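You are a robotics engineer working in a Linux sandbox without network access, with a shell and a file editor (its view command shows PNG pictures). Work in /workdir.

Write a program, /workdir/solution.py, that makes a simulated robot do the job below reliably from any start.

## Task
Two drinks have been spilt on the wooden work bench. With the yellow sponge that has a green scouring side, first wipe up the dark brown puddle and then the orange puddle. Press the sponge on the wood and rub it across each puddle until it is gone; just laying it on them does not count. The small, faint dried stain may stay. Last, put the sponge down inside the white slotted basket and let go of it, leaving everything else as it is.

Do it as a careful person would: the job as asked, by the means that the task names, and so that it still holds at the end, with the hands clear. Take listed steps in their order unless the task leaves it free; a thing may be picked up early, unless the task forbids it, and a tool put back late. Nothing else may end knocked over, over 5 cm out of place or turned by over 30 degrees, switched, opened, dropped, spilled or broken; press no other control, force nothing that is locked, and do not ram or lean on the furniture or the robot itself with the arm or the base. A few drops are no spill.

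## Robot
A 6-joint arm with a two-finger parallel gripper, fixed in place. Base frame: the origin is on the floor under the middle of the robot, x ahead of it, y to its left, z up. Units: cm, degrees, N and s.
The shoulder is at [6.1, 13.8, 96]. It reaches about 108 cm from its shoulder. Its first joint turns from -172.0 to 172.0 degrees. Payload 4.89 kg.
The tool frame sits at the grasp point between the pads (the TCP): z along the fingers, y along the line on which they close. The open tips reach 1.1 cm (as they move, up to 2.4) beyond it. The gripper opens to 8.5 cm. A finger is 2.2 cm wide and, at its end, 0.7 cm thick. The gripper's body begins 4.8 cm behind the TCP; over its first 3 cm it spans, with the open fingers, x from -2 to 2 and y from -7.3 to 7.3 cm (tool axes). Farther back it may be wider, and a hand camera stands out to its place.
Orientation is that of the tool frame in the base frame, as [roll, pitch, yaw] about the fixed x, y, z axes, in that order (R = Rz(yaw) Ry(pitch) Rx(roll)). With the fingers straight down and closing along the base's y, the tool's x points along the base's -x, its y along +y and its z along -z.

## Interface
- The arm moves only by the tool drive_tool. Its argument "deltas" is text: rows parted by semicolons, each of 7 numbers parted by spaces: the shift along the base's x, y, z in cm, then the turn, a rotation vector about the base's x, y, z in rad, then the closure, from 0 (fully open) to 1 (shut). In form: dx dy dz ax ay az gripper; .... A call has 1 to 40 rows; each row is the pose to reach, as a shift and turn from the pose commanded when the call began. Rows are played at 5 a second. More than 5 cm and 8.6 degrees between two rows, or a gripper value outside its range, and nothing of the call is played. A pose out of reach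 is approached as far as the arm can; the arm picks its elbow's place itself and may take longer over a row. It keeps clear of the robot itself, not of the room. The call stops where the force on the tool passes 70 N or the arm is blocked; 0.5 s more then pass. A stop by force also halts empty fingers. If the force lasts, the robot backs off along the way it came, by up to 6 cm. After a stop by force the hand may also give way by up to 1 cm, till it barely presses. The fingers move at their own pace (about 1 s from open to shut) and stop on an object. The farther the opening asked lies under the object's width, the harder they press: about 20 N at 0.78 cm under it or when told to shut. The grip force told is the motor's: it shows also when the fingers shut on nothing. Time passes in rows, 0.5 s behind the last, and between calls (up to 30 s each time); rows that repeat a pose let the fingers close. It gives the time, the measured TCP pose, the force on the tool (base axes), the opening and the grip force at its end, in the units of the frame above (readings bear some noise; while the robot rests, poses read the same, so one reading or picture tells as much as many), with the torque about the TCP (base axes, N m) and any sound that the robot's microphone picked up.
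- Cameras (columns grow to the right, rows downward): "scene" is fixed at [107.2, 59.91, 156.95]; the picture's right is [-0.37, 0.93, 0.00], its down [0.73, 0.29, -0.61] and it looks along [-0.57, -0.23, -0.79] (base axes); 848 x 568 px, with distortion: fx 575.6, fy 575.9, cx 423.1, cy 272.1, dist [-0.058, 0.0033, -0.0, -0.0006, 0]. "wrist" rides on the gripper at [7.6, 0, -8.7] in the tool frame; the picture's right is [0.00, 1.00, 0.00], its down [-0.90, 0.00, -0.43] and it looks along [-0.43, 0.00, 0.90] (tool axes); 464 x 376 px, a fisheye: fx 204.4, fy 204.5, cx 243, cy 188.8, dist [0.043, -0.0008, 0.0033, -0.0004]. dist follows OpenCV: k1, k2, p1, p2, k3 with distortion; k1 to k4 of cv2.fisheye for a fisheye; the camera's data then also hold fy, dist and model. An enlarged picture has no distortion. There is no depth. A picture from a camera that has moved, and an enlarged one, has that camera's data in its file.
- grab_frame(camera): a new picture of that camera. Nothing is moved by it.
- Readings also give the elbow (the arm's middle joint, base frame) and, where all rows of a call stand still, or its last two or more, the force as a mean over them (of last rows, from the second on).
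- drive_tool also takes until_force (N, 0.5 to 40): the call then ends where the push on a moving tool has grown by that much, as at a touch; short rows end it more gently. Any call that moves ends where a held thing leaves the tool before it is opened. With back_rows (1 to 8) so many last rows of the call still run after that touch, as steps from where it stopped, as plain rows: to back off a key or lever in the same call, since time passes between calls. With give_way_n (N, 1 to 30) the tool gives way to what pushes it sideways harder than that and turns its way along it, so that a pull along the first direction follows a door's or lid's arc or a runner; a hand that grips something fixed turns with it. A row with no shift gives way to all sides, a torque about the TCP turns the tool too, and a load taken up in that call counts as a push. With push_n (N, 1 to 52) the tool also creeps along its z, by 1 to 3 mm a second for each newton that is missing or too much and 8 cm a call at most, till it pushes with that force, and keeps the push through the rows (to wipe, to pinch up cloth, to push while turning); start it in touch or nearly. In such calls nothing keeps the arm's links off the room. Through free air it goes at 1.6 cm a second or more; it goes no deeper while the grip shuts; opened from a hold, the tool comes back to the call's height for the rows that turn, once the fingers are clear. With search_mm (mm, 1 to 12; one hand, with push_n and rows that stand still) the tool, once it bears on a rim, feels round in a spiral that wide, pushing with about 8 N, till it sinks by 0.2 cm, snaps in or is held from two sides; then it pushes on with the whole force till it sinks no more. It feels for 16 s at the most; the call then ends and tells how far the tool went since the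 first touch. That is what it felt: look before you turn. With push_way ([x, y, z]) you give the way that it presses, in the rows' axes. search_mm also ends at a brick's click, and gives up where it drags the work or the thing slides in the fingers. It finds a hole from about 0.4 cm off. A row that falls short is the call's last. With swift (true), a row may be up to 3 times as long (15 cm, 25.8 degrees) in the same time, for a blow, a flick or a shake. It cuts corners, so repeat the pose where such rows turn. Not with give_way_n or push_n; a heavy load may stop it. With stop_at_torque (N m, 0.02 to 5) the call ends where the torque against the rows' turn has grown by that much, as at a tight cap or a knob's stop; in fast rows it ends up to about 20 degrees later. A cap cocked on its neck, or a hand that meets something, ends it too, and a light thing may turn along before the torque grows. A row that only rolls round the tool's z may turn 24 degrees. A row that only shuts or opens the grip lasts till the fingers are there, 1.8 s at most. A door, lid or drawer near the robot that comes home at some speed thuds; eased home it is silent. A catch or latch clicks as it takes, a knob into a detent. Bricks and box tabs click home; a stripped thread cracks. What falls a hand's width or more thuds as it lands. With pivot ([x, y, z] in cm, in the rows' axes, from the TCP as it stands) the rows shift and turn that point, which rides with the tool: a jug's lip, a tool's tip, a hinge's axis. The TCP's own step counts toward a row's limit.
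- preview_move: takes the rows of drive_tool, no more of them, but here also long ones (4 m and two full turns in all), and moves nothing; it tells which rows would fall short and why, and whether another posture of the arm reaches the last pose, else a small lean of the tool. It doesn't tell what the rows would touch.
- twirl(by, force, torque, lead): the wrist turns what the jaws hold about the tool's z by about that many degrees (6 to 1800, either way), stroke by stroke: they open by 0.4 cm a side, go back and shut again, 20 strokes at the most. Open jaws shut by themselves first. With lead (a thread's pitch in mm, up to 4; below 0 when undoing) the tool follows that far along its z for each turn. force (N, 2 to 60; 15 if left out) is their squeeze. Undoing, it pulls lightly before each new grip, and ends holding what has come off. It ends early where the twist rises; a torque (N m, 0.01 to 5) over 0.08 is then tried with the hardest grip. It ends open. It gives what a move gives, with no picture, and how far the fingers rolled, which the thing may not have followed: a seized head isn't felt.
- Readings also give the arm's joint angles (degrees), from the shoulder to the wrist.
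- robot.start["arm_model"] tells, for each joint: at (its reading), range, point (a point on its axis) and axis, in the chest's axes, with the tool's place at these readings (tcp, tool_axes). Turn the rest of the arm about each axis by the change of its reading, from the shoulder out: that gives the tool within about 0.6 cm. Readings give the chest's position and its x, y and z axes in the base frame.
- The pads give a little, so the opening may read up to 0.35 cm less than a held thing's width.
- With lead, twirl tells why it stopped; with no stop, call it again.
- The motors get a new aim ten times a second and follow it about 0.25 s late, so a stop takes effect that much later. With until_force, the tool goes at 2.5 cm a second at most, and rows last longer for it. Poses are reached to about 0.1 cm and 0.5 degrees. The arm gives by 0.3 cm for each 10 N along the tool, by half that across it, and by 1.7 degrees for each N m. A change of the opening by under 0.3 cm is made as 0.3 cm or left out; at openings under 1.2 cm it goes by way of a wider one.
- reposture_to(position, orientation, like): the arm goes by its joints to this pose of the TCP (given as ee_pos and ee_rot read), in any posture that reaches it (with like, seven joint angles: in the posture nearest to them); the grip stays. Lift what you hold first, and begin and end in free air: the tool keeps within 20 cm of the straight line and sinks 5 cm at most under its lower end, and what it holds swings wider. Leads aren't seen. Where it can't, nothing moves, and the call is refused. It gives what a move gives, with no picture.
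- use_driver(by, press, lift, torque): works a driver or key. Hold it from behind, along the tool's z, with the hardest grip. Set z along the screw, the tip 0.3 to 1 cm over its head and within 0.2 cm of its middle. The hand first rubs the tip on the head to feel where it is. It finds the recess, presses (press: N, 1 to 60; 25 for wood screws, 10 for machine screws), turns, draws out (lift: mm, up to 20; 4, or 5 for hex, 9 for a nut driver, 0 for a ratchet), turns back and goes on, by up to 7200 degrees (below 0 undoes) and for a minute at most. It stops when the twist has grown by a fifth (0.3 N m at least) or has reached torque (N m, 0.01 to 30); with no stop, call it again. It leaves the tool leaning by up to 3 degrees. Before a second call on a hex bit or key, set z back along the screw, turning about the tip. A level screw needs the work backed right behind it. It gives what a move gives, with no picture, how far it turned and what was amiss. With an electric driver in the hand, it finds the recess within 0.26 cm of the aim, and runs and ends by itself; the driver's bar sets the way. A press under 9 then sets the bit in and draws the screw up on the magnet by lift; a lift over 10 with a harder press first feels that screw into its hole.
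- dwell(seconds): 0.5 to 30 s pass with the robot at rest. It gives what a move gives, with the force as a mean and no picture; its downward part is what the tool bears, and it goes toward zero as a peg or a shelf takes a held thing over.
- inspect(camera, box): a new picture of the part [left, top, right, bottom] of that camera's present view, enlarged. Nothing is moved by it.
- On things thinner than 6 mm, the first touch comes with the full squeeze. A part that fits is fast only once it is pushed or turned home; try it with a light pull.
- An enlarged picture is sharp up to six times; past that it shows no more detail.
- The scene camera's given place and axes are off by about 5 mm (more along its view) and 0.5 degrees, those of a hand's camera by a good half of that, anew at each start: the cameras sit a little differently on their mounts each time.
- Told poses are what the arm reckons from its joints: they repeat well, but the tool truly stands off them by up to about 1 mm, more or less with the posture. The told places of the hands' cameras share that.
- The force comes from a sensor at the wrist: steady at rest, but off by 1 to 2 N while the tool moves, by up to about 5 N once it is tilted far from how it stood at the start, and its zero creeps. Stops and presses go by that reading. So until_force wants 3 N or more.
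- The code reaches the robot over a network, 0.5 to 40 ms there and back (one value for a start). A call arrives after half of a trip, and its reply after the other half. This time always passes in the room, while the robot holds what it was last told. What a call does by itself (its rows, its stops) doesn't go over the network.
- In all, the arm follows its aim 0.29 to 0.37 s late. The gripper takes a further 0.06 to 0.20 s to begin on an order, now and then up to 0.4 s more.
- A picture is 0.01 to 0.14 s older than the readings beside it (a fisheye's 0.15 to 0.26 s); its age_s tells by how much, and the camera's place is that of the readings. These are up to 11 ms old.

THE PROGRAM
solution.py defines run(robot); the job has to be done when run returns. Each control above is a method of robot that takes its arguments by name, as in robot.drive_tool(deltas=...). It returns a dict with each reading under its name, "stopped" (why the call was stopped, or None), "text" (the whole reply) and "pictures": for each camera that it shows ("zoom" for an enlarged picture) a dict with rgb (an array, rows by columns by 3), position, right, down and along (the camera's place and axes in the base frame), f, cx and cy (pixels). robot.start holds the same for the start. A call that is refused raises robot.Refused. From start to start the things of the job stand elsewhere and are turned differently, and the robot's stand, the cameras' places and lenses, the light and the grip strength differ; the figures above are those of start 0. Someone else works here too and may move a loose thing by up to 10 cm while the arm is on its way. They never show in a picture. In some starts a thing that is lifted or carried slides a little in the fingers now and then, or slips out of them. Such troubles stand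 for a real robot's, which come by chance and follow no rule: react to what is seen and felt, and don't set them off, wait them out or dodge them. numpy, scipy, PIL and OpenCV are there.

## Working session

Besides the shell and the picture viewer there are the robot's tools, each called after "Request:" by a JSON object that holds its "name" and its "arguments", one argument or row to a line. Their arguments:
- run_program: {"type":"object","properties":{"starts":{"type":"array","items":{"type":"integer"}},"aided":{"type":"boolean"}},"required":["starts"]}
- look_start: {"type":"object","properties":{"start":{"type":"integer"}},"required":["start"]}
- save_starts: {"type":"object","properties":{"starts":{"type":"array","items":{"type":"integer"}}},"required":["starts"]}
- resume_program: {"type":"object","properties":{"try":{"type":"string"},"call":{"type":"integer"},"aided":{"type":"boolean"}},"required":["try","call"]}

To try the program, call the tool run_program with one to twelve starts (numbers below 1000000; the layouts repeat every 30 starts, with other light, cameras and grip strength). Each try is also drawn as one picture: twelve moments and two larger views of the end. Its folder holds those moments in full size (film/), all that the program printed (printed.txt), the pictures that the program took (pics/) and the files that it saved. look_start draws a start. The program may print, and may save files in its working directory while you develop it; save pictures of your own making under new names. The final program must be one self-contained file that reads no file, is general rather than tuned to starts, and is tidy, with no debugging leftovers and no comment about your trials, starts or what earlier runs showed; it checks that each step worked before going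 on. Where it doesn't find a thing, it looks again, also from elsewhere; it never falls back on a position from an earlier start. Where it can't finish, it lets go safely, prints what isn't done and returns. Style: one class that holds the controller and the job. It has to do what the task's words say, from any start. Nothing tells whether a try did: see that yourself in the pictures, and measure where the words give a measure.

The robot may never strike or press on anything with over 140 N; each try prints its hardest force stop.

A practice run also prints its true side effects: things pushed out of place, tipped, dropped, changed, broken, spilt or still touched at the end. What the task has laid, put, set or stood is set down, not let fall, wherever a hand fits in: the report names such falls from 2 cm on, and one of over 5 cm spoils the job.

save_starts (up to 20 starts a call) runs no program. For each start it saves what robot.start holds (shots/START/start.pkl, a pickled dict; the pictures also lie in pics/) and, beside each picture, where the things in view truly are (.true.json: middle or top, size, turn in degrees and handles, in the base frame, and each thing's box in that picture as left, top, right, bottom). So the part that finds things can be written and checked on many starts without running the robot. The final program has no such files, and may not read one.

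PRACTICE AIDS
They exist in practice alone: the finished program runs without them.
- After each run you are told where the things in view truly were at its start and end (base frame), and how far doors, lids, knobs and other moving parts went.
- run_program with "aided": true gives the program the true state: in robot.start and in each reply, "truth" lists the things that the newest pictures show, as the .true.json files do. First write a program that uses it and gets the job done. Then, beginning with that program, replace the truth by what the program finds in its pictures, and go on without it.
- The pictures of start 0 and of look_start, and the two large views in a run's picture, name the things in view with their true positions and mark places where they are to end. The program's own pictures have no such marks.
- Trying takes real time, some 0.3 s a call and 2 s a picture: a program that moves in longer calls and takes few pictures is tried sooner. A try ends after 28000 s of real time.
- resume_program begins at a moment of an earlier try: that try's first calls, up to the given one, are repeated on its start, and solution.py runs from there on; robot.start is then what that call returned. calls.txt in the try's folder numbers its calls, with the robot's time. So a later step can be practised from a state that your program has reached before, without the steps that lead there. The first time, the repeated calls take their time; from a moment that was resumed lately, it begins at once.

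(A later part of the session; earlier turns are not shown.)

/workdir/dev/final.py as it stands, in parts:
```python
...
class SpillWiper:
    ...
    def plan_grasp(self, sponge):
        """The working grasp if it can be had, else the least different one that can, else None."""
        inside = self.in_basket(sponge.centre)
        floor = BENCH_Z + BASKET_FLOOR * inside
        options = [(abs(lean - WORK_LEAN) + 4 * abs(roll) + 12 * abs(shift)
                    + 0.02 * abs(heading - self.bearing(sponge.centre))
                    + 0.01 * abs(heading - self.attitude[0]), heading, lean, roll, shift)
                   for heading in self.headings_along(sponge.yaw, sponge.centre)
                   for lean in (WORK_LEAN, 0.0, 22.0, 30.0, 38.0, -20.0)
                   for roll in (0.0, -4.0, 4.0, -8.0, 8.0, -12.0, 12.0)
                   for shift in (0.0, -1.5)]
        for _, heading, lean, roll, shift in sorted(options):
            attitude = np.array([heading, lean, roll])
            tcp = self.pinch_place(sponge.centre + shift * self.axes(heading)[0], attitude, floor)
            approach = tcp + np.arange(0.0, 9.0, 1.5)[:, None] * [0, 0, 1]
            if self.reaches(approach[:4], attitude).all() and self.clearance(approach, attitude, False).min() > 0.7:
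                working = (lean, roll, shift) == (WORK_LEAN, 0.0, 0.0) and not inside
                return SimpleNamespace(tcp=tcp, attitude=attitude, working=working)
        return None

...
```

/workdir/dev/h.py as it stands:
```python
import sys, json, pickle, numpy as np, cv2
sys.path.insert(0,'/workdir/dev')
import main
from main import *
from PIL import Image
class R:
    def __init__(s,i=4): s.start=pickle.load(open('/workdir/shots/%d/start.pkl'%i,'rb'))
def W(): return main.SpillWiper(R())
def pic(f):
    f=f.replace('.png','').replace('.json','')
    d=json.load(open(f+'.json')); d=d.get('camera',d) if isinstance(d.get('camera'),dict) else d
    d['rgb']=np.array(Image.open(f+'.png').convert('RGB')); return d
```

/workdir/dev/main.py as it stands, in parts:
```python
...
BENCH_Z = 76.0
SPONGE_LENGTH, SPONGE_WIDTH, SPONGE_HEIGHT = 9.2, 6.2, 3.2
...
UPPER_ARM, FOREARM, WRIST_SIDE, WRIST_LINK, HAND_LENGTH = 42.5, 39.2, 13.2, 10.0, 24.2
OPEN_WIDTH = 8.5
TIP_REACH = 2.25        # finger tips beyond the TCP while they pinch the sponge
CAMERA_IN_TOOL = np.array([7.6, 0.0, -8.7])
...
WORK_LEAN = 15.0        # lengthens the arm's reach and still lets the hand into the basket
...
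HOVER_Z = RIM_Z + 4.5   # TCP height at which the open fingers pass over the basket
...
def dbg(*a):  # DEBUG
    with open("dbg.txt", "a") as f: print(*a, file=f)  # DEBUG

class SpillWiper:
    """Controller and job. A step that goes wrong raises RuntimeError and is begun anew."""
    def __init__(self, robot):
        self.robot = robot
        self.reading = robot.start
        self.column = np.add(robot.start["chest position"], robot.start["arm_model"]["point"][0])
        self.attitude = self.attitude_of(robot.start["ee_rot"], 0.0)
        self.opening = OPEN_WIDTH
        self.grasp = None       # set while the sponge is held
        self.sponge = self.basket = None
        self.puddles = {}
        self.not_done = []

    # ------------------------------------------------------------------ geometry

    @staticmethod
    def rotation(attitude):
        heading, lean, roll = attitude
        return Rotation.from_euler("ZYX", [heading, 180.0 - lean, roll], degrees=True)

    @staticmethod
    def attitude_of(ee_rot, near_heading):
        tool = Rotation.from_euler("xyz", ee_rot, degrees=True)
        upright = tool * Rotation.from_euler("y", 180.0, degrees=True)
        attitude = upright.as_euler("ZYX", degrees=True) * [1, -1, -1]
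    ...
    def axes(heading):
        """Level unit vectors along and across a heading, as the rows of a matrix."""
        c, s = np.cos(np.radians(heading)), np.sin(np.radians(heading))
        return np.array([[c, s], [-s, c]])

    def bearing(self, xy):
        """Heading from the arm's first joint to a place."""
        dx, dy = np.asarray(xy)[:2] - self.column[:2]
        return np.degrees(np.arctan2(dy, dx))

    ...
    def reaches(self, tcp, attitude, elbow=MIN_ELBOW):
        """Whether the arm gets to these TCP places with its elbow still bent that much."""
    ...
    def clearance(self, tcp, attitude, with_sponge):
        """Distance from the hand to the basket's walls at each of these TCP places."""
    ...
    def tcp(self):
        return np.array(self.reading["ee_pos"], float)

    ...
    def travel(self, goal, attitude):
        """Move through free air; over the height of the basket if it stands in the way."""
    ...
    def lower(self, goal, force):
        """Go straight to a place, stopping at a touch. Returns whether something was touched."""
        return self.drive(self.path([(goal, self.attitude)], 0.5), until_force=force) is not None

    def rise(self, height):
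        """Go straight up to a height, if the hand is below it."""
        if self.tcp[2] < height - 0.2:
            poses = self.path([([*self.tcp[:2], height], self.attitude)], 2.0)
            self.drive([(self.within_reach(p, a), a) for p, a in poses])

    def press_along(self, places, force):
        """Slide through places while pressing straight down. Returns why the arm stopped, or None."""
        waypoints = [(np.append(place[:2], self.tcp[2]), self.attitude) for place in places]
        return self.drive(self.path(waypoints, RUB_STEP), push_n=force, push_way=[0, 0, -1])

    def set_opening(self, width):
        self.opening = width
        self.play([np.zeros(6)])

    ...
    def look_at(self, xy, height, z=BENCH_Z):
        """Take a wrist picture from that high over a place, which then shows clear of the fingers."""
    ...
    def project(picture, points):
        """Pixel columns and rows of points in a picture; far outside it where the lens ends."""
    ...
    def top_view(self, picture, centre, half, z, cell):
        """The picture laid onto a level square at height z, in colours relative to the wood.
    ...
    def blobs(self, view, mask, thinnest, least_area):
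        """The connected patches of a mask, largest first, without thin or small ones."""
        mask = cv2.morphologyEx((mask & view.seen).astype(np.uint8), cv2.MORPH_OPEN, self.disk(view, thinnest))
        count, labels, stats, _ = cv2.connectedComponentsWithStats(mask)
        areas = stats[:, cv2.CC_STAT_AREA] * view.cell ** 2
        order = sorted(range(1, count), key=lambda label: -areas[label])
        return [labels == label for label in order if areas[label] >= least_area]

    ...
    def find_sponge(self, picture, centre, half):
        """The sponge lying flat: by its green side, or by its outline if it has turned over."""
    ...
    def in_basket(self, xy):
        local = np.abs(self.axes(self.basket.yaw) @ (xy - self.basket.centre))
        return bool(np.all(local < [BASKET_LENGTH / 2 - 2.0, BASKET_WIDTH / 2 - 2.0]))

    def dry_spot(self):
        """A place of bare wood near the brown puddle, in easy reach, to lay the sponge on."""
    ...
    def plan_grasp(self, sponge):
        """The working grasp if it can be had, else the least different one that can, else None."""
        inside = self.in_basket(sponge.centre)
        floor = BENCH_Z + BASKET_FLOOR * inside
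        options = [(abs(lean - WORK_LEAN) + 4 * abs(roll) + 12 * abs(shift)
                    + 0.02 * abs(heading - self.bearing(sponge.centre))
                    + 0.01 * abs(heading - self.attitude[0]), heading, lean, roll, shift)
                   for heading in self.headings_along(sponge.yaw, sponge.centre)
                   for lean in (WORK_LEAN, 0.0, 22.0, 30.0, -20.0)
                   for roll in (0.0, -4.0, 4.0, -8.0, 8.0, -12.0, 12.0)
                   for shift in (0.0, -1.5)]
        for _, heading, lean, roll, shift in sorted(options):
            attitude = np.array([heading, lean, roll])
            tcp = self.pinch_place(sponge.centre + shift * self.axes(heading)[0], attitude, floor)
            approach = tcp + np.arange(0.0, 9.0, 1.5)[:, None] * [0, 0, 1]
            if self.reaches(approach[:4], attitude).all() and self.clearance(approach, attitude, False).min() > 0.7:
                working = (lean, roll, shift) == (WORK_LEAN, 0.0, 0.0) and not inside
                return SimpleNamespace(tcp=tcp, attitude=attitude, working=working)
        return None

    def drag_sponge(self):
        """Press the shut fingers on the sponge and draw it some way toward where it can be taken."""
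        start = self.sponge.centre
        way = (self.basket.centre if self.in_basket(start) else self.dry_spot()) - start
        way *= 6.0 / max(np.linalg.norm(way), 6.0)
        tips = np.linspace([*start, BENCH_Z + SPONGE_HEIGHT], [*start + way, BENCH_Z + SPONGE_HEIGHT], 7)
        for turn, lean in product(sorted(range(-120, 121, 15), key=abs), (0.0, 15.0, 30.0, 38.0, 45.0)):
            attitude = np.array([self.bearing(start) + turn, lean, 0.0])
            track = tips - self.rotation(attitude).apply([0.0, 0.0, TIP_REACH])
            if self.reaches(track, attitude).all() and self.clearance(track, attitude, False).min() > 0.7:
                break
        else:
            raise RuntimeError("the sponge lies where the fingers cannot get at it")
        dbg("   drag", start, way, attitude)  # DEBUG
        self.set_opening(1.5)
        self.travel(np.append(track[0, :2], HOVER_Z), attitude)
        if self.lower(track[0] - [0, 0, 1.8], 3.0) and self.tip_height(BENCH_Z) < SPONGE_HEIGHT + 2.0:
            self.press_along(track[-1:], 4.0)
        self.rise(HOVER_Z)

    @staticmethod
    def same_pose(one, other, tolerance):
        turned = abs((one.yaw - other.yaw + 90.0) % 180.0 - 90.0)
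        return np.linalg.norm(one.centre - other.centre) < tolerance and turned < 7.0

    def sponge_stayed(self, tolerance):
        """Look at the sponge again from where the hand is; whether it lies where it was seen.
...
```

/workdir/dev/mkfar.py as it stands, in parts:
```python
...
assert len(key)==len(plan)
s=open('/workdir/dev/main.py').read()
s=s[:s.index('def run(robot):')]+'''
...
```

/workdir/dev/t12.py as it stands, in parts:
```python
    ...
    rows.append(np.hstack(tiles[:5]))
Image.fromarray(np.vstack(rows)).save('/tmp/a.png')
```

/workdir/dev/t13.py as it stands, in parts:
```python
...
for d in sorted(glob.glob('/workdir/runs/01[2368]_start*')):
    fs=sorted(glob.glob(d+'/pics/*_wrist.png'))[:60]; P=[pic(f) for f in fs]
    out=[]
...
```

Request:
{"name": "resume_program", "arguments": {
  "try": "019_start28",
  "call": 42,
  "aided": true
}}

```text
start 28: the program ran to its end; ended at 162 s after 80 calls; force stops 0; side effects: sponge was laid on the spill, not wiped over it; picture: runs/020_start28/film.png
truly, at the start (base frame, cm): sponge middle [74.9, 74.4, 77.6]; white basket top [43.9, 76.2, 76.3], turned -37.0 degrees; slotted basket middle [43.9, 76.2, 80.5], turned -40.0 degrees
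truly, at the end (base frame, cm): sponge middle [73.6, 75.1, 77.6]; white basket top [43.9, 76.2, 76.3], turned -37.0 degrees; recipe card middle [85.0, 64.4, 76.1], turned -36.0 degrees; recipe card middle [90.3, 73.0, 76.1], turned -43.0 degrees; handkerchief middle [58.4, 98.6, 77.9], its own corners [[40.8, 97.1, 77.9], [60.0, 81.3, 78.0], [75.6, 100.6, 77.9], [57.1, 116.0, 78.1]], 100% lying open; slotted basket middle [43.9, 76.2, 80.5], turned -40.0 degrees; ink pad middle [99.7, 88.0, 76.8], turned -40.0 degrees; rubber stamp middle [102.6, 69.8, 79.9], turned -40.0 degrees; pen middle [93.1, 99.8, 82.5], turned -50.0 degrees; new paperback middle [98.7, 54.5, 78.2], turned -47.0 degrees; pen pot middle [93.6, 101.0, 80.9], turned -40.0 degrees; pen middle [94.5, 100.8, 82.4], turned -54.0 degrees; paperback book middle [98.6, 54.2, 76.8], turned -34.0 degrees; measuring jug middle [79.7, 110.8, 83.2], turned -40.0 degrees; left bench drawer middle [44.9, 84.4, 64.5], slid to 0.0 (shut 0.0, open 32.0); table ironing board middle [50.7, 105.1, 76.9], turned -40.0 degrees
truly, parts that move: left bench drawer slides from 0 (shut) to 320 (open) mm: 0 at the start, 0 to 0 on the way, 0 at the end; right bench drawer slides from 0 (shut) to 320 (open) mm: 0 at the start, 0 to 0 on the way, 0 at the end
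dist -5.0 off 1.5 open 5.0 F 5.0 lean 45.0 -> moved -4.9 side 0.0 turn 0 zmid 77.6 z 77.6 dz -0.62 -0.75 [1.3, 3.0, 3.0]
dist 4.5 off -1.0 open 5.0 F 5.0 lean 30.0 -> moved 4.3 side 0.1 turn -1 zmid 77.6 z 77.6 dz -0.58 -0.72 [-1.6, -1.1, 3.0]
dist -5.0 off 1.5 open 1.5 F 5.0 lean 38.0 -> moved -4.8 side -0.0 turn 1 zmid 77.6 z 77.6 dz -0.32 -0.49 [1.0, 2.6, 2.4]
dist 4.5 off -1.0 open 5.0 F 5.0 lean 30.0 -> moved 4.3 side 0.1 turn -0 zmid 77.6 z 77.6 dz -0.57 -0.71 [-1.8, -1.4, 2.0]
dist -5.0 off 0.8 open 5.0 F 5.0 lean 38.0 -> moved -4.9 side 0.0 turn -0 zmid 77.6 z 77.6 dz -0.51 -0.70 [1.4, 2.7, 3.1]
dist 4.5 off -1.0 open 5.0 F 5.0 lean 30.0 -> moved 4.3 side 0.1 turn 0 zmid 77.6 z 77.6 dz -0.58 -0.72 [-1.3, -1.3, 3.0]
dist -5.0 off 1.5 open 5.0 F 9.0 lean 38.0 -> moved -4.9 side 0.0 turn -0 zmid 77.6 z 77.6 dz -0.57 -1.00 [2.5, 3.8, 4.6]
dist 4.5 off -1.0 open 5.0 F 5.0 lean 30.0 -> moved 4.3 side 0.1 turn 0 zmid 77.6 z 77.6 dz -0.61 -0.76 [-1.7, -1.4, 3.0]
dist -5.0 off 0.0 open 5.0 F 5.0 lean 30.0 -> moved -4.7 side -0.1 turn -2 zmid 77.7 z 77.6 dz -0.60 -0.67 [1.8, 2.6, 3.6]
dist 4.5 off -1.0 open 5.0 F 5.0 lean 30.0 -> moved 4.1 side -0.1 turn 0 zmid 77.6 z 77.6 dz -0.57 -0.74 [-2.0, -1.2, 2.7]
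```

```bash
cd /workdir; python3 - <<'E'
p='dev/main.py'
s=open(p).read()
a=s.index('    def drag_sponge('); b=s.index('    @staticmethod\n    def same_pose(')
s=s[:a]+'''    def drag_sponge(self):
        """Press the finger tips on the sponge and draw it some way toward where it can be taken.

        They press behind its middle, or it would roll over its leading edge.
        """
        way = (self.basket.centre if self.in_basket(self.sponge.centre) else self.dry_spot()) - self.sponge.centre
        length = max(np.linalg.norm(way), 0.1)
        start = self.sponge.centre - 1.2 * way / length
        way *= min(8.0 / length, 1.0)
        tips = np.linspace([*start, BENCH_Z + SPONGE_HEIGHT], [*start + way, BENCH_Z + SPONGE_HEIGHT], 7)
        for lean, turn in product((0.0, 15.0, 30.0, 38.0, 45.0), sorted(range(-120, 121, 15), key=abs)):
            attitude = np.array([self.bearing(start) + turn, lean, 0.0])
            lowest_edge = [FINGER_WIDTH / 2 * np.sign(lean), 0.0, TIP_REACH]
            track = tips - self.rotation(attitude).apply(lowest_edge)
            if self.reaches(track, attitude).all() and self.clearance(track, attitude, False).min() > 0.7:
                break
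        else:
            raise RuntimeError("the sponge lies where the fingers cannot get at it")
        dbg("   drag", start, way, attitude)  # DEBUG
        self.set_opening(3.0)
        self.travel(np.append(track[0, :2], HOVER_Z), attitude)
        if self.lower(track[0] - [0, 0, 1.8], 3.0) and self.tcp[2] < track[0, 2] + 1.0:
            self.press_along(track[-1:], 5.0)
        self.rise(HOVER_Z)

'''+s[b:]
assert s.count("OPEN_WIDTH = 8.5\n")==1
s=s.replace("OPEN_WIDTH = 8.5\n","OPEN_WIDTH, FINGER_WIDTH = 8.5, 2.2\n")
open(p,'w').write(s)
E
python3 dev/mkfar.py "{28:(24,22,80),19:(25,23,-75),5:(23,20,-85),10:(25,23,60),11:(20,19,88),27:(26,23,-50)}"
```

```text
(no output)
```

Request:
{"name": "run_program", "arguments": {
  "starts": [28,19,5,10,11,27],
  "aided": true
}}

```text
start 28: the program ran to its end; ended at 254 s after 144 calls; force stops 0; side effects: card was pushed out of place; picture: runs/021_start28/film.png
truly, at the start (base frame, cm): sponge middle [74.9, 74.4, 77.6]; white basket top [43.9, 76.2, 76.3], turned -37.0 degrees; slotted basket middle [43.9, 76.2, 80.5], turned -40.0 degrees
truly, at the end (base frame, cm): sponge middle [44.2, 75.9, 78.0]; white basket top [43.9, 76.2, 76.3], turned -37.0 degrees; slotted basket middle [43.9, 76.2, 80.5], turned -40.0 degrees; handkerchief middle [58.4, 98.6, 77.9], its own corners [[40.8, 97.1, 77.9], [60.0, 81.3, 78.0], [75.6, 100.6, 77.9], [57.1, 116.0, 78.1]], 100% lying open; table ironing board middle [50.7, 105.1, 76.9], turned -40.0 degrees; left bench drawer middle [44.9, 84.4, 64.5], slid to 0.0 (shut 0.0, open 32.0); iron heat dial middle [45.1, 119.6, 90.9], turned to 0.0 degrees (shut 0.0, open 270.0); iron middle [44.9, 119.8, 92.1], turned -49.0 degrees
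truly, parts that move: left bench drawer slides from 0 (shut) to 320 (open) mm: 0 at the start, 0 to 0 on the way, 0 at the end; right bench drawer slides from 0 (shut) to 320 (open) mm: 0 at the start, 0 to 0 on the way, 0 at the end; disc player play key slides from 0 (shut) to 2 (open) mm: -0 at the start, -0 to -0 on the way, -0 at the end; disc player skip key slides from 0 (shut) to 2 (open) mm: -0 at the start, -0 to -0 on the way, -0 at the end; disc player open catch slides from 0 (shut) to 6 (open) mm: -0 at the start, -0 to -0 on the way, -0 at the end; disc player lid turns from 0 (shut) to 100 (open) degrees: 0.1 at the start, 0.1 to 0.1 on the way, 0.1 at the end; iron heat dial turns from 0 (shut) to 270 (open) degrees: 0 at the start, 0 to 0 on the way, 0 at the end
Both puddles are wiped up and the sponge lies in the basket.

start 19: the program ran to its end; ended at 227 s after 128 calls; force stops 0; side effects: card was pushed out of place; picture: runs/021_start19/film.png
truly, at the start (base frame, cm): sponge middle [84.9, 56.2, 77.6]; white basket top [56.6, 66.6, 76.3], turned -44.0 degrees; slotted basket middle [56.6, 66.6, 80.5], turned -47.0 degrees
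truly, at the end (base frame, cm): sponge middle [56.8, 66.5, 78.0]; white basket top [56.6, 66.6, 76.3], turned -44.0 degrees; slotted basket middle [56.6, 66.6, 80.5], turned -47.0 degrees; handkerchief middle [73.8, 87.1, 77.9], its own corners [[56.2, 87.7, 77.9], [73.2, 69.7, 78.0], [91.1, 86.9, 77.9], [74.6, 104.5, 78.1]], 100% lying open; table ironing board middle [66.9, 94.5, 76.9], turned -47.0 degrees; iron middle [63.0, 109.8, 92.1], turned -56.0 degrees
truly, parts that move: right bench drawer slides from 0 (shut) to 320 (open) mm: 0 at the start, 0 to 0 on the way, 0 at the end; left bench drawer slides from 0 (shut) to 320 (open) mm: 0 at the start, 0 to 0 on the way, 0 at the end; disc player play key slides from 0 (shut) to 2 (open) mm: -0 at the start, -0 to -0 on the way, -0 at the end; disc player skip key slides from 0 (shut) to 2 (open) mm: -0 at the start, -0 to -0 on the way, -0 at the end; disc player open catch slides from 0 (shut) to 6 (open) mm: -0 at the start, -0 to -0 on the way, -0 at the end; disc player lid turns from 0 (shut) to 100 (open) degrees: 0.1 at the start, 0.1 to 0.1 on the way, 0.1 at the end; iron heat dial turns from 0 (shut) to 270 (open) degrees: 0 at the start, 0 to 0 on the way, 0 at the end
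Both puddles are wiped up and the sponge lies in the basket.

start 5: the program ran to its end; ended at 236 s after 135 calls; force stops 0; side effects: none; picture: runs/021_start5/film.png
truly, at the start (base frame, cm): sponge middle [70.2, 73.9, 77.6]; white basket top [45.5, 74.5, 76.3], turned -39.0 degrees
truly, at the end (base frame, cm): sponge middle [45.4, 74.3, 78.0]; white basket top [45.5, 74.5, 76.3], turned -39.0 degrees; slotted basket middle [45.5, 74.5, 80.5], turned -42.0 degrees; handkerchief middle [60.5, 96.6, 77.9], its own corners [[42.9, 95.5, 77.9], [61.7, 79.2, 78.0], [77.7, 98.1, 77.9], [59.6, 114.0, 78.1]], 100% lying open; table ironing board middle [52.9, 103.3, 76.9], turned -42.0 degrees; left bench drawer middle [46.7, 82.7, 64.5], slid to 0.0 (shut 0.0, open 32.0); iron heat dial middle [47.7, 117.9, 90.9], turned to 0.0 degrees (shut 0.0, open 270.0); iron middle [47.5, 118.1, 92.1], turned -50.0 degrees
truly, parts that move: left bench drawer slides from 0 (shut) to 320 (open) mm: 0 at the start, 0 to 0 on the way, 0 at the end; right bench drawer slides from 0 (shut) to 320 (open) mm: 0 at the start, 0 to 0 on the way, 0 at the end; disc player play key slides from 0 (shut) to 2 (open) mm: -0 at the start, -0 to -0 on the way, -0 at the end; disc player skip key slides from 0 (shut) to 2 (open) mm: -0 at the start, -0 to -0 on the way, -0 at the end; disc player open catch slides from 0 (shut) to 6 (open) mm: -0 at the start, -0 to -0 on the way, -0 at the end; disc player lid turns from 0 (shut) to 100 (open) degrees: 0.1 at the start, 0.1 to 0.1 on the way, 0.1 at the end; iron heat dial turns from 0 (shut) to 270 (open) degrees: 0 at the start, 0 to 0 on the way, 0 at the end
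Both puddles are wiped up and the sponge lies in the basket.

start 10: the program ran to its end; ended at 213 s after 117 calls; force stops 0; side effects: none; picture: runs/021_start10/film.png
truly, at the start (base frame, cm): sponge middle [86.9, 41.0, 77.6]; white basket top [56.0, 66.0, 76.3], turned -44.0 degrees
truly, at the end (base frame, cm): sponge middle [56.0, 66.2, 78.0]; white basket top [56.0, 66.0, 76.3], turned -44.0 degrees; slotted basket middle [56.0, 66.0, 80.5], turned -47.0 degrees; handkerchief middle [73.1, 86.5, 77.9], its own corners [[55.5, 87.2, 77.9], [72.6, 69.1, 78.0], [90.4, 86.3, 77.9], [73.9, 103.9, 78.1]], 100% lying open; table ironing board middle [66.2, 93.9, 76.9], turned -47.0 degrees; left bench drawer middle [58.0, 74.0, 64.5], slid to 0.0 (shut 0.0, open 32.0); iron heat dial middle [62.5, 109.0, 90.9], turned to 0.0 degrees (shut 0.0, open 270.0); iron middle [62.3, 109.2, 92.1], turned -56.0 degrees
truly, parts that move: right bench drawer slides from 0 (shut) to 320 (open) mm: 0 at the start, 0 to 0 on the way, 0 at the end; left bench drawer slides from 0 (shut) to 320 (open) mm: 0 at the start, 0 to 0 on the way, 0 at the end; disc player play key slides from 0 (shut) to 2 (open) mm: -0 at the start, -0 to -0 on the way, -0 at the end; disc player skip key slides from 0 (shut) to 2 (open) mm: -0 at the start, -0 to -0 on the way, -0 at the end; disc player open catch slides from 0 (shut) to 6 (open) mm: -0 at the start, -0 to -0 on the way, -0 at the end; disc player lid turns from 0 (shut) to 100 (open) degrees: 0.1 at the start, 0.1 to 0.1 on the way, 0.1 at the end; iron heat dial turns from 0 (shut) to 270 (open) degrees: 0 at the start, 0 to 0 on the way, 0 at the end
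Both puddles are wiped up and the sponge lies in the basket.

start 11: the program ran to its end; ended at 209 s after 118 calls; force stops 0; side effects: none; picture: runs/021_start11/film.png
truly, at the start (base frame, cm): sponge middle [71.8, 69.2, 77.6]; white basket top [47.9, 71.9, 76.3], turned -40.0 degrees; slotted basket middle [47.9, 71.9, 80.5], turned -43.0 degrees
truly, at the end (base frame, cm): sponge middle [47.9, 72.0, 78.0]; white basket top [47.9, 71.9, 76.3], turned -40.0 degrees; slotted basket middle [47.9, 71.9, 80.5], turned -43.0 degrees; handkerchief middle [63.3, 93.7, 77.9], its own corners [[45.7, 93.0, 77.9], [64.2, 76.3, 78.0], [80.6, 94.9, 77.9], [62.7, 111.2, 78.1]], 100% lying open; table ironing board middle [55.9, 100.6, 76.9], turned -43.0 degrees; left bench drawer middle [49.2, 80.0, 64.5], slid to 0.0 (shut 0.0, open 32.0); iron heat dial middle [50.9, 115.3, 90.9], turned to 0.0 degrees (shut 0.0, open 270.0); iron middle [50.7, 115.5, 92.1], turned -51.0 degrees
truly, parts that move: left bench drawer slides from 0 (shut) to 320 (open) mm: 0 at the start, 0 to 0 on the way, 0 at the end; right bench drawer slides from 0 (shut) to 320 (open) mm: 0 at the start, 0 to 0 on the way, 0 at the end; disc player play key slides from 0 (shut) to 2 (open) mm: -0 at the start, -0 to -0 on the way, -0 at the end; disc player skip key slides from 0 (shut) to 2 (open) mm: -0 at the start, -0 to -0 on the way, -0 at the end; disc player open catch slides from 0 (shut) to 6 (open) mm: -0 at the start, -0 to -0 on the way, -0 at the end; disc player lid turns from 0 (shut) to 100 (open) degrees: 0.1 at the start, 0.1 to 0.1 on the way, 0.1 at the end; iron heat dial turns from 0 (shut) to 270 (open) degrees: 0 at the start, 0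 to 0 on the way, 0 at the end
Both puddles are wiped up and the sponge lies in the basket.

start 27: the program ran to its end; ended at 231 s after 134 calls; force stops 0; side effects: card was pushed out of place; picture: runs/021_start27/film.png
truly, at the start (base frame, cm): sponge middle [72.8, 76.1, 77.6]; white basket top [41.3, 76.9, 76.3], turned -38.0 degrees; slotted basket middle [41.3, 76.9, 80.5], turned -41.0 degrees
truly, at the end (base frame, cm): sponge middle [41.5, 77.0, 78.0]; white basket top [41.3, 76.9, 76.3], turned -38.0 degrees; slotted basket middle [41.3, 76.9, 80.5], turned -41.0 degrees; handkerchief middle [56.2, 99.1, 77.9], its own corners [[38.6, 97.9, 77.9], [57.5, 81.7, 78.0], [73.5, 100.6, 77.9], [55.2, 116.5, 78.1]], 100% lying open; table ironing board middle [48.6, 105.7, 76.9], turned -41.0 degrees; iron heat dial middle [43.4, 120.3, 90.9], turned to 0.0 degrees (shut 0.0, open 270.0); iron middle [43.1, 120.5, 92.1], turned -50.0 degrees
truly, parts that move: right bench drawer slides from 0 (shut) to 320 (open) mm: 0 at the start, 0 to 0 on the way, 0 at the end; left bench drawer slides from 0 (shut) to 320 (open) mm: 0 at the start, 0 to 0 on the way, 0 at the end; disc player play key slides from 0 (shut) to 2 (open) mm: -0 at the start, -0 to -0 on the way, -0 at the end; disc player skip key slides from 0 (shut) to 2 (open) mm: -0 at the start, -0 to -0 on the way, -0 at the end; disc player open catch slides from 0 (shut) to 6 (open) mm: -0 at the start, -0 to -0 on the way, -0 at the end; disc player lid turns from 0 (shut) to 100 (open) degrees: 0.1 at the start, 0.1 to 0.1 on the way, 0.1 at the end; iron heat dial turns from 0 (shut) to 270 (open) degrees: 0 at the start, 0 to 0 on the way, 0 at the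 end
Both puddles are wiped up and the sponge lies in the basket.
```

```bash
cd /workdir; for s in 28 19 5 10 11 27; do echo "== $s"; grep -A90 PLACED runs/021_start$s/dbg.txt | grep "PLACED\|option\|drag\|grasp" | cut -c1-150; done; cd dev; cat > t15.py <<'E'
from h import *
import glob
w=W()
rows=[]
for st,bc,by in ((28,(43.9,76.2),-40),(19,(56.6,66.6),-47),(27,(41.3,76.9),-41)):
    d='/workdir/runs/021_start%d'%st
    fs=sorted(glob.glob(d+'/pics/*_wrist.png')); P=[pic(f) for f in fs]
    tiles=[]
    for f,p in list(zip(fs,P))[1:]:
        if p['position'][2]<106.5 or abs(p['along'][2])<.75: continue
        s_=np.arange(210)*.2
        ax=w.axes(by)
        a,b=np.meshgrid(s_+10,32-s_); xy=np.array(bc)+a[...,None]*ax[0]+b[...,None]*ax[1]
        u,v=w.project(p,np.dstack([xy,np.full(a.shape,76.)]))
        t=cv2.remap(p['rgb'],u,v,cv2.INTER_CUBIC).copy(); cv2.putText(t,f[-13:-10],(3,16),0,.55,(0,0,255),2)
        tiles.append(t)
    print(len(tiles)); tiles=[tiles[0]]+tiles[-7:-1][-5:] if len(tiles)>7 else (tiles+[tiles[0]*0]*6)[:6]
    rows.append(np.hstack(tiles))
Image.fromarray(np.vstack(rows)).save('/tmp/a.png')
E
python3 t15.py
```

```text
== 28
PLACED [76.4 77.6] r 104.8 pushed 13.0
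   option 0 [75.8 77.3] 130 None
   drag [75.89119345 78.53735125] [-0.36822041 -7.99152136] [48.32609284 38.          0.        ]
   option 0 [75.5 69.4] 129 None
   drag [75.56382136 70.61424064] [-0.51056892 -7.98369084] [45.42116157 30.          0.        ]
   option 0 [74.9 61.6] 128 [128.  15.   4.]
   grasp [128.  15.   4.] False [ 0.13 -0.1 ]
   option 0 [68.3 47.5] 36 [36. 15.  0.]
   grasp [36. 15.  0.] True [ 0.25 -0.02]
== 19
PLACED [90.7 63.8] r 106.1 pushed 13.5
   option 0 [90.7 63.3] 141 None
   drag [91.06515901 64.40713011] [-2.21112682 -7.68836252] [37.12472177 45.          0.        ]
   option 0 [88.5 55.7] 141 None
   drag [88.88150933 56.80747433] [-2.21202548 -7.68810401] [34.42052241 30.          0.        ]
   option 0 [86.2 48.5] 153 [-27.  15.   0.]
   grasp [-27.  15.   0.] True [0.28 0.07]
== 5
PLACED [75.5 74.2] r 101.7 pushed 10.0
   option 0 [75.3 73.3] 141 None
   drag [75.22404259 74.53482633] [ 0.38011115 -7.99096462] [47.1277641 30.         0.       ]
   option 0 [75.6 65.4] 143 [-37.  15.  -8.]
   grasp [-38.  15.  -8.] False [0.43 0.18]
   option 0 [76.1 54.3] 38 [38. 15.  0.]
   grasp [37. 15.  0.] True [0.41 0.12]
== 10
PLACED [89.4 63.4] r 104.8 pushed 10.5
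   option 0 [88.7 63.3] 93 None
   drag [89.29172458 64.36273134] [-3.77624127 -7.05265921] [37.69464713 38.          0.        ]
   option 0 [85.  56.4] 94 [94. 30.  0.]
   grasp [94. 30.  0.] False [0.64 0.06]
   option 0 [74.1 36.6] 28 [28. 15.  0.]
   grasp [27. 15.  0.] True [0.31 0.  ]
== 11
PLACED [75.1 72. ] r 99.8 pushed 9.0
   option 0 [74.1 71.5] 137 None
   drag [73.84110249 72.71157698] [ 1.44404165 -7.86859223] [46.9882843 30.         0.       ]
   option 0 [75.5 63.9] 137 [-43.  15.  -8.]
   grasp [-43.  15.  -8.] False [ 0.14 -0.01]
   option 0 [77.7 51.8] 35 [35. 15.  0.]
   grasp [36. 15.  0.] True [ 0.22 -0.03]
== 27
PLACED [76.1 76.9] r 104.0 pushed 9.0
   option 0 [76.1 76.1] 177 None
   drag [76.39370275 77.27159415] [-1.69689977 -7.81796209] [47.67082338 38.          0.        ]
   option 0 [74.4 68.6] 180 [ 0. 22.  0.]
   grasp [ 0. 22.  0.] False [ 0.49 -0.02]
   option 0 [66.  48.2] 36 [36. 15.  0.]
   grasp [36. 15.  0.] True [ 0.29 -0.  ]
16
14
12
```

View /tmp/a.png

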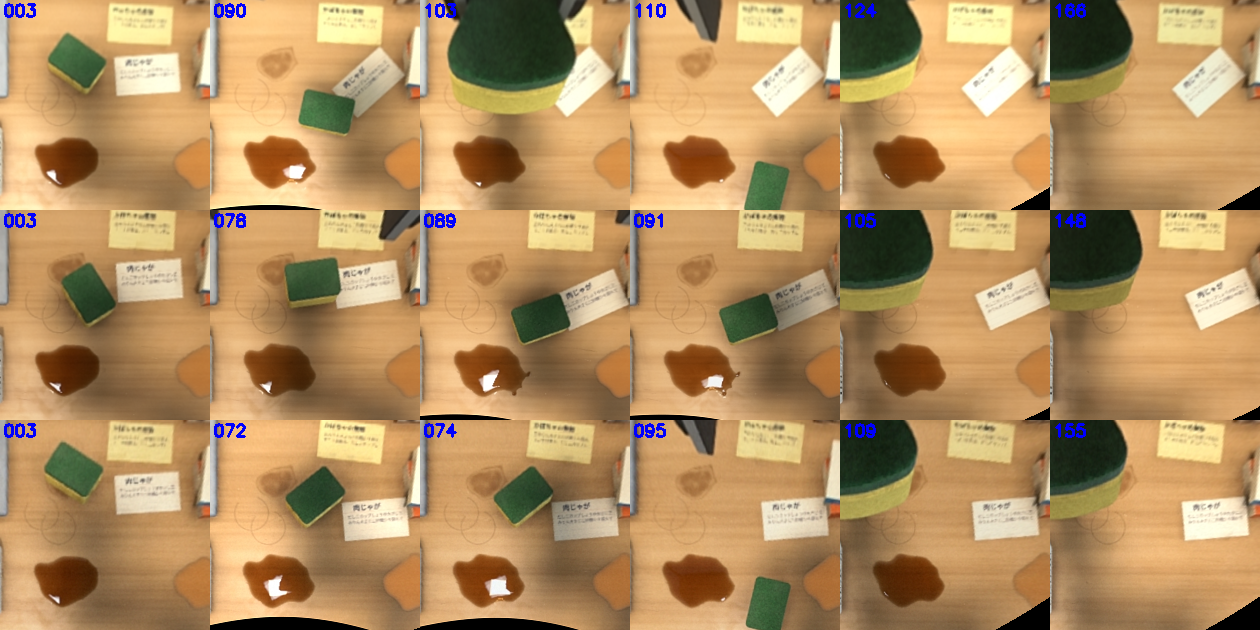

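```bash
cd /workdir; python3 - <<'E'
p='dev/main.py'
s=open(p).read()
def rep(a,b):
    global s
    assert s.count(a)==1,a
    s=s.replace(a,b)
rep("(WORK_LEAN, 0.0, 22.0, 30.0, -20.0)","(WORK_LEAN, 0.0, 22.0, 30.0, 38.0, -20.0)")
a=s.index('    def drag_sponge('); b=s.index('        tips = np.linspace([*start')
s=s[:a]+'''    def plan_drag(self):
        """A shift of the sponge toward the robot and clear of the basket that sweeps nothing along."""
        centre, axes = self.sponge.centre, self.axes(self.sponge.yaw)
        if self.in_basket(centre):
            return self.basket.centre - centre
        view = self.top_view(self.look_at(centre, 32.0), centre, 16.0, BENCH_Z, 0.25)
        things = self.blobs(view, (view.red < -0.12) | (view.yellow < -0.16), 0.8, 1.0)
        points = np.concatenate([view.xy[thing] for thing in things] + [np.empty((0, 2))])
        half = np.array([SPONGE_LENGTH, SPONGE_WIDTH]) / 2 + 1.2

        def cost(way):
            local = (points - np.linspace(centre, centre + way, 7)[:, None]) @ axes.T
            swept = (np.abs(local) < half).all(axis=2).any(axis=0).sum() * view.cell ** 2
            return (3.0 * swept + max(np.linalg.norm(centre + way - self.column[:2]), 80.0)
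                    - min(np.linalg.norm(centre + way - self.basket.centre), 22.0))

        return min((6.0 * self.axes(heading)[0] for heading in range(0, 360, 10)), key=cost)

    def drag_sponge(self):
        """Press the finger tips on the sponge and draw it some way toward where it can be taken.

        They press behind its middle, or it would roll over its leading edge.
        """
        way = self.plan_drag()
        start = self.sponge.centre - 1.2 * way / max(np.linalg.norm(way), 1.0)
'''+s[b:]
open(p,'w').write(s)
E
cd dev; cat > t16.py <<'E'
from h import *
import glob
T=[]
for st,bc,by in ((28,(43.9,76.2),-40),(19,(56.6,66.6),-47),(27,(41.3,76.9),-41),(5,(45.5,74.5),-42),(10,(56,66),-47),(11,(47.9,71.9),-43)):
    w=main.SpillWiper(R(st)); w.basket=SimpleNamespace(centre=np.array(bc),yaw=by)
    n=0
    for f in sorted(glob.glob('/workdir/runs/021_start%d/pics/*_wrist.png'%st))[6:]:
        p=pic(f)
        if abs(p['position'][2]-108)>.5: continue
        sp=w.find_sponge(p,np.array(bc)+np.array([24,20])@w.axes(by),20.)
        if not sp or (w.axes(by)@(sp.centre-bc))[1]<17.5 or w.plan_grasp(sp): continue
        w.sponge=sp; w.look_at=lambda *a: p
        way=w.plan_drag(); ax=w.axes(by); print(st,(ax@(sp.centre-bc)).round(1),(ax@way).round(1))
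        s_=np.arange(300)*.12; a,b=np.meshgrid(s_+8,34-s_); xy=np.array(bc)+a[...,None]*ax[0]+b[...,None]*ax[1]
        u,v=w.project(p,np.dstack([xy,np.full(a.shape,76.)])); t=cv2.remap(p['rgb'],u,v,cv2.INTER_CUBIC).copy()
        for k in (0,1):
            c=sp.centre+k*way+(np.array([[1,1],[1,-1],[-1,-1],[-1,1]])*[4.6,3.1])@w.axes(sp.yaw); l=(c-bc)@ax.T
            cv2.polylines(t,[np.int32(np.c_[(l[:,0]-8)/.12,(34-l[:,1])/.12])],True,(0,0,255),1)
        T.append(t); break
T+=[T[0]*0]*(6-len(T))
Image.fromarray(np.vstack([np.hstack(T[:3]),np.hstack(T[3:6])])).save('/tmp/a.png')
E
python3 t16.py
```

```text
28 [23.7 21.4] [-0. -6.]
19 [25.8 22.7] [-0.3 -6. ]
5 [22.9 19. ] [ 0.2 -6. ]
10 [24.3 22.1] [-0.3 -6. ]
11 [19.4 17.6] [ 0.3 -6. ]
```

View /tmp/a.png

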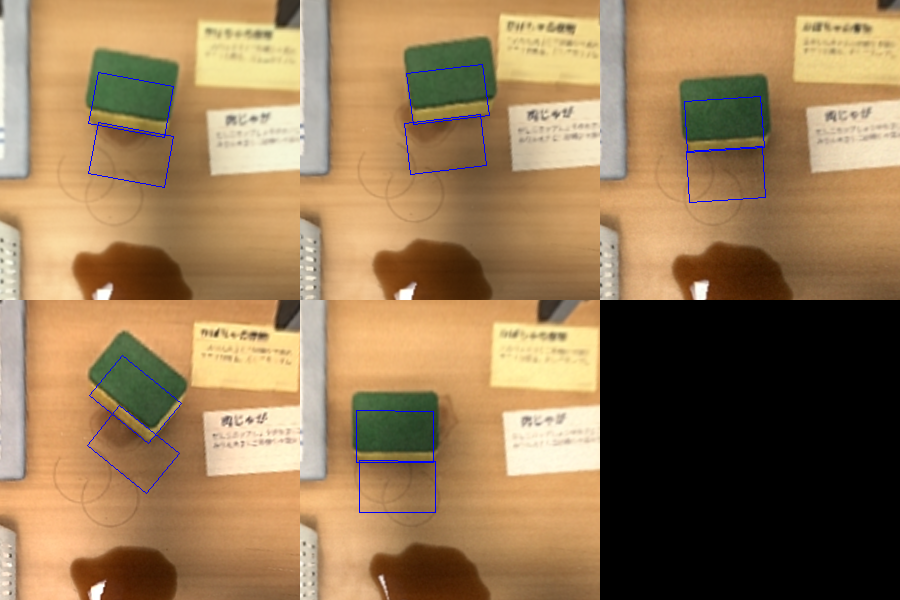

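```bash
cd /workdir; python3 dev/mkfar.py "{28:(24,22,80),19:(25,23,-75),27:(26,23,-50),10:(26,23,70),3:(21,21.5,-52),5:(20,21,-48),8:(27,24,-88)}"
```

```text
(no output)
```

Request:
{"name": "run_program", "arguments": {
  "starts": [28,19,27,10,3,5,8],
  "aided": true
}}

```text
start 28: the program ran to its end; ended at 259 s after 148 calls; force stops 0; side effects: none; picture: runs/022_start28/film.png
truly, at the start (base frame, cm): sponge middle [74.9, 74.4, 77.6]; white basket top [43.9, 76.2, 76.3], turned -37.0 degrees; slotted basket middle [43.9, 76.2, 80.5], turned -40.0 degrees
truly, at the end (base frame, cm): sponge middle [44.2, 76.2, 78.0]; white basket top [43.9, 76.2, 76.3], turned -37.0 degrees; slotted basket middle [43.9, 76.2, 80.5], turned -40.0 degrees; handkerchief middle [58.4, 98.6, 77.9], its own corners [[40.8, 97.1, 77.9], [60.0, 81.3, 78.0], [75.6, 100.6, 77.9], [57.1, 116.0, 78.1]], 100% lying open; table ironing board middle [50.7, 105.1, 76.9], turned -40.0 degrees; left bench drawer middle [44.9, 84.4, 64.5], slid to 0.0 (shut 0.0, open 32.0); iron heat dial middle [45.1, 119.6, 90.9], turned to 0.0 degrees (shut 0.0, open 270.0); iron middle [44.9, 119.8, 92.1], turned -49.0 degrees
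truly, parts that move: left bench drawer slides from 0 (shut) to 320 (open) mm: 0 at the start, 0 to 0 on the way, 0 at the end; right bench drawer slides from 0 (shut) to 320 (open) mm: 0 at the start, 0 to 0 on the way, 0 at the end; disc player play key slides from 0 (shut) to 2 (open) mm: -0 at the start, -0 to -0 on the way, -0 at the end; disc player skip key slides from 0 (shut) to 2 (open) mm: -0 at the start, -0 to -0 on the way, -0 at the end; disc player open catch slides from 0 (shut) to 6 (open) mm: -0 at the start, -0 to -0 on the way, -0 at the end; disc player lid turns from 0 (shut) to 100 (open) degrees: 0.1 at the start, 0.1 to 0.1 on the way, 0.1 at the end; iron heat dial turns from 0 (shut) to 270 (open) degrees: 0 at the start, 0 to 0 on the way, 0 at the end
Trying again: row 5 steps farther than a row can; nothing moved.
Both puddles are wiped up and the sponge lies in the basket.

start 19: the program ran to its end; ended at 109 s after 75 calls; force stops 0; side effects: sponge was laid on the spill, not wiped over it; picture: runs/022_start19/film.png
truly, at the start (base frame, cm): sponge middle [84.9, 56.2, 77.6]; white basket top [56.6, 66.6, 76.3], turned -44.0 degrees; slotted basket middle [56.6, 66.6, 80.5], turned -47.0 degrees
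truly, at the end (base frame, cm): sponge middle [90.7, 63.9, 77.6]; white basket top [56.6, 66.6, 76.3], turned -44.0 degrees; recipe card middle [96.0, 49.8, 76.1], turned -43.0 degrees; slotted basket middle [56.6, 66.6, 80.5], turned -47.0 degrees; recipe card middle [102.3, 57.7, 76.1], turned -50.0 degrees; handkerchief middle [73.8, 87.1, 77.9], its own corners [[56.2, 87.7, 77.9], [73.2, 69.7, 78.0], [91.1, 86.9, 77.9], [74.6, 104.5, 78.1]], 100% lying open; new paperback middle [108.3, 38.4, 78.2], turned -54.0 degrees; rubber stamp middle [114.1, 53.0, 79.9], turned -47.0 degrees; paperback book middle [108.2, 38.0, 76.8], turned -41.0 degrees; ink pad middle [113.4, 71.4, 76.8], turned -47.0 degrees
truly, parts that move: right bench drawer slides from 0 (shut) to 320 (open) mm: 0 at the start, 0 to 0 on the way, 0 at the end; left bench drawer slides from 0 (shut) to 320 (open) mm: 0 at the start, 0 to 0 on the way, 0 at the end
Trying again: the sponge lies where the fingers cannot get at it.
Trying again: the sponge lies where the fingers cannot get at it.
Trying again: the sponge lies where the fingers cannot get at it.
Trying again: the sponge lies where the fingers cannot get at it.
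Trying again: the sponge lies where the fingers cannot get at it.
Trying again: the sponge lies where the fingers cannot get at it.
Giving up: the sponge lies where the fingers cannot get at it.
Not done: wipe up the brown puddle; wipe up the orange puddle; put the sponge in the basket.

start 27: the program ran to its end; ended at 217 s after 121 calls; force stops 0; side effects: none; picture: runs/022_start27/film.png
truly, at the start (base frame, cm): sponge middle [72.8, 76.1, 77.6]; white basket top [41.3, 76.9, 76.3], turned -38.0 degrees; slotted basket middle [41.3, 76.9, 80.5], turned -41.0 degrees
truly, at the end (base frame, cm): sponge middle [41.5, 76.7, 78.0]; white basket top [41.3, 76.9, 76.3], turned -38.0 degrees; slotted basket middle [41.3, 76.9, 80.5], turned -41.0 degrees; handkerchief middle [56.2, 99.1, 77.9], its own corners [[38.6, 97.9, 77.9], [57.5, 81.7, 78.0], [73.5, 100.6, 77.9], [55.2, 116.5, 78.1]], 100% lying open; table ironing board middle [48.6, 105.7, 76.9], turned -41.0 degrees; iron heat dial middle [43.4, 120.3, 90.9], turned to 0.0 degrees (shut 0.0, open 270.0); iron middle [43.1, 120.5, 92.1], turned -50.0 degrees
truly, parts that move: right bench drawer slides from 0 (shut) to 320 (open) mm: 0 at the start, 0 to 0 on the way, 0 at the end; left bench drawer slides from 0 (shut) to 320 (open) mm: 0 at the start, 0 to 0 on the way, 0 at the end; disc player play key slides from 0 (shut) to 2 (open) mm: -0 at the start, -0 to -0 on the way, -0 at the end; disc player skip key slides from 0 (shut) to 2 (open) mm: -0 at the start, -0 to -0 on the way, -0 at the end; disc player open catch slides from 0 (shut) to 6 (open) mm: -0 at the start, -0 to -0 on the way, -0 at the end; disc player lid turns from 0 (shut) to 100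 (open) degrees: 0.1 at the start, 0.1 to 0.1 on the way, 0.1 at the end; iron heat dial turns from 0 (shut) to 270 (open) degrees: 0 at the start, 0 to 0 on the way, 0 at the end
Both puddles are wiped up and the sponge lies in the basket.

start 10: the program ran to its end; ended at 211 s after 117 calls; force stops 0; side effects: none; picture: runs/022_start10/film.png
truly, at the start (base frame, cm): sponge middle [86.9, 41.0, 77.6]; white basket top [56.0, 66.0, 76.3], turned -44.0 degrees
truly, at the end (base frame, cm): sponge middle [56.0, 66.1, 78.0]; white basket top [56.0, 66.0, 76.3], turned -44.0 degrees; slotted basket middle [56.0, 66.0, 80.5], turned -47.0 degrees; handkerchief middle [73.1, 86.5, 77.9], its own corners [[55.5, 87.2, 77.9], [72.6, 69.1, 78.0], [90.4, 86.3, 77.9], [73.9, 103.9, 78.1]], 100% lying open; table ironing board middle [66.2, 93.9, 76.9], turned -47.0 degrees; left bench drawer middle [58.0, 74.0, 64.5], slid to 0.0 (shut 0.0, open 32.0); iron heat dial middle [62.5, 109.0, 90.9], turned to 0.0 degrees (shut 0.0, open 270.0); iron middle [62.3, 109.2, 92.1], turned -56.0 degrees
truly, parts that move: right bench drawer slides from 0 (shut) to 320 (open) mm: 0 at the start, 0 to 0 on the way, 0 at the end; left bench drawer slides from 0 (shut) to 320 (open) mm: 0 at the start, 0 to 0 on the way, 0 at the end; disc player play key slides from 0 (shut) to 2 (open) mm: -0 at the start, -0 to -0 on the way, -0 at the end; disc player skip key slides from 0 (shut) to 2 (open) mm: -0 at the start, -0 to -0 on the way, -0 at the end; disc player open catch slides from 0 (shut) to 6 (open) mm: -0 at the start, -0 to -0 on the way, -0 at the end; disc player lid turns from 0 (shut) to 100 (open) degrees: 0.1 at the start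, 0.1 to 0.1 on the way, 0.1 at the end; iron heat dial turns from 0 (shut) to 270 (open) degrees: 0 at the start, 0 to 0 on the way, 0 at the end
Both puddles are wiped up and the sponge lies in the basket.

start 3: the program ran to its end; ended at 194 s after 105 calls; force stops 0; side effects: none; picture: runs/022_start3/film.png
truly, at the start (base frame, cm): sponge middle [80.1, 43.6, 77.6]; white basket top [53.9, 68.5, 76.3], turned -47.0 degrees
truly, at the end (base frame, cm): sponge middle [53.9, 68.5, 78.0]; white basket top [53.9, 68.5, 76.3], turned -47.0 degrees; slotted basket middle [53.9, 68.5, 80.5], turned -50.0 degrees; handkerchief middle [71.8, 88.4, 77.9], its own corners [[54.2, 89.7, 77.9], [70.6, 71.0, 78.0], [89.1, 87.5, 77.9], [73.3, 105.7, 78.1]], 100% lying open; table ironing board middle [65.2, 96.0, 76.9], turned -50.0 degrees; left bench drawer middle [56.2, 76.5, 64.5], slid to 0.0 (shut 0.0, open 32.0); iron heat dial middle [62.1, 111.2, 90.9], turned to 0.0 degrees (shut 0.0, open 270.0); iron middle [61.9, 111.5, 92.1], turned -58.0 degrees
truly, parts that move: right bench drawer slides from 0 (shut) to 320 (open) mm: 0 at the start, 0 to 0 on the way, 0 at the end; left bench drawer slides from 0 (shut) to 320 (open) mm: 0 at the start, 0 to 0 on the way, 0 at the end; disc player play key slides from 0 (shut) to 2 (open) mm: -0 at the start, -0 to -0 on the way, -0 at the end; disc player skip key slides from 0 (shut) to 2 (open) mm: -0 at the start, -0 to -0 on the way, -0 at the end; disc player open catch slides from 0 (shut) to 6 (open) mm: -0 at the start, -0 to -0 on the way, -0 at the end; disc player lid turns from 0 (shut) to 100 (open) degrees: 0.1 at the start, 0.1 to 0.1 on the way, 0.1 at the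 end; iron heat dial turns from 0 (shut) to 270 (open) degrees: 0 at the start, 0 to 0 on the way, 0 at the end
Both puddles are wiped up and the sponge lies in the basket.

start 5: the program ran to its end; ended at 214 s after 122 calls; force stops 0; side effects: none; picture: runs/022_start5/film.png
truly, at the start (base frame, cm): sponge middle [70.2, 73.9, 77.6]; white basket top [45.5, 74.5, 76.3], turned -39.0 degrees
truly, at the end (base frame, cm): sponge middle [45.4, 74.2, 78.0]; white basket top [45.5, 74.5, 76.3], turned -39.0 degrees; slotted basket middle [45.5, 74.5, 80.5], turned -42.0 degrees; handkerchief middle [60.5, 96.6, 77.9], its own corners [[42.9, 95.5, 77.9], [61.7, 79.2, 78.0], [77.7, 98.1, 77.9], [59.6, 114.0, 78.1]], 100% lying open; table ironing board middle [52.9, 103.3, 76.9], turned -42.0 degrees; left bench drawer middle [46.7, 82.7, 64.5], slid to 0.0 (shut 0.0, open 32.0); iron heat dial middle [47.7, 117.9, 90.9], turned to 0.0 degrees (shut 0.0, open 270.0); iron middle [47.5, 118.1, 92.1], turned -50.0 degrees
truly, parts that move: left bench drawer slides from 0 (shut) to 320 (open) mm: 0 at the start, 0 to 0 on the way, 0 at the end; right bench drawer slides from 0 (shut) to 320 (open) mm: 0 at the start, 0 to 0 on the way, 0 at the end; disc player play key slides from 0 (shut) to 2 (open) mm: -0 at the start, -0 to -0 on the way, -0 at the end; disc player skip key slides from 0 (shut) to 2 (open) mm: -0 at the start, -0 to -0 on the way, -0 at the end; disc player open catch slides from 0 (shut) to 6 (open) mm: -0 at the start, -0 to -0 on the way, -0 at the end; disc player lid turns from 0 (shut) to 100 (open) degrees: 0.1 at the start, 0.1 to 0.1 on the way, 0.1 at the end; iron heat dial turns from 0 (shut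) to 270 (open) degrees: 0 at the start, 0 to 0 on the way, 0 at the end
Both puddles are wiped up and the sponge lies in the basket.

start 8: the program ran to its end; ended at 209 s after 118 calls; force stops 0; side effects: none; picture: runs/022_start8/film.png
truly, at the start (base frame, cm): sponge middle [72.3, 31.1, 77.6]; white basket top [54.9, 63.3, 76.3], turned -47.0 degrees; slotted basket middle [54.9, 63.3, 80.5], turned -50.0 degrees
truly, at the end (base frame, cm): sponge middle [55.0, 63.4, 78.0]; white basket top [54.9, 63.3, 76.3], turned -47.0 degrees; slotted basket middle [54.9, 63.3, 80.5], turned -50.0 degrees; handkerchief middle [72.9, 83.0, 77.9], its own corners [[55.4, 84.5, 77.9], [71.6, 65.7, 78.0], [90.2, 82.0, 77.9], [74.6, 100.4, 78.1]], 100% lying open; table ironing board middle [66.4, 90.7, 76.9], turned -50.0 degrees; left bench drawer middle [57.3, 71.2, 64.5], slid to 0.0 (shut 0.0, open 32.0); iron heat dial middle [63.4, 106.0, 90.9], turned to 0.0 degrees (shut 0.0, open 270.0); iron middle [63.2, 106.2, 92.1], turned -58.0 degrees
truly, parts that move: right bench drawer slides from 0 (shut) to 320 (open) mm: 0 at the start, 0 to 0 on the way, 0 at the end; left bench drawer slides from 0 (shut) to 320 (open) mm: 0 at the start, 0 to 0 on the way, 0 at the end; disc player play key slides from 0 (shut) to 2 (open) mm: -0 at the start, -0 to -0 on the way, -0 at the end; disc player skip key slides from 0 (shut) to 2 (open) mm: -0 at the start, -0 to -0 on the way, -0 at the end; disc player open catch slides from 0 (shut) to 6 (open) mm: -0 at the start, -0 to -0 on the way, -0 at the end; disc player lid turns from 0 (shut) to 100 (open) degrees: 0.1 at the start, 0.1 to 0.1 on the way, 0.1 at the end; iron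 heat dial turns from 0 (shut) to 270 (open) degrees: 0 at the start, 0 to 0 on the way, 0 at the end
Both puddles are wiped up and the sponge lies in the basket.
```

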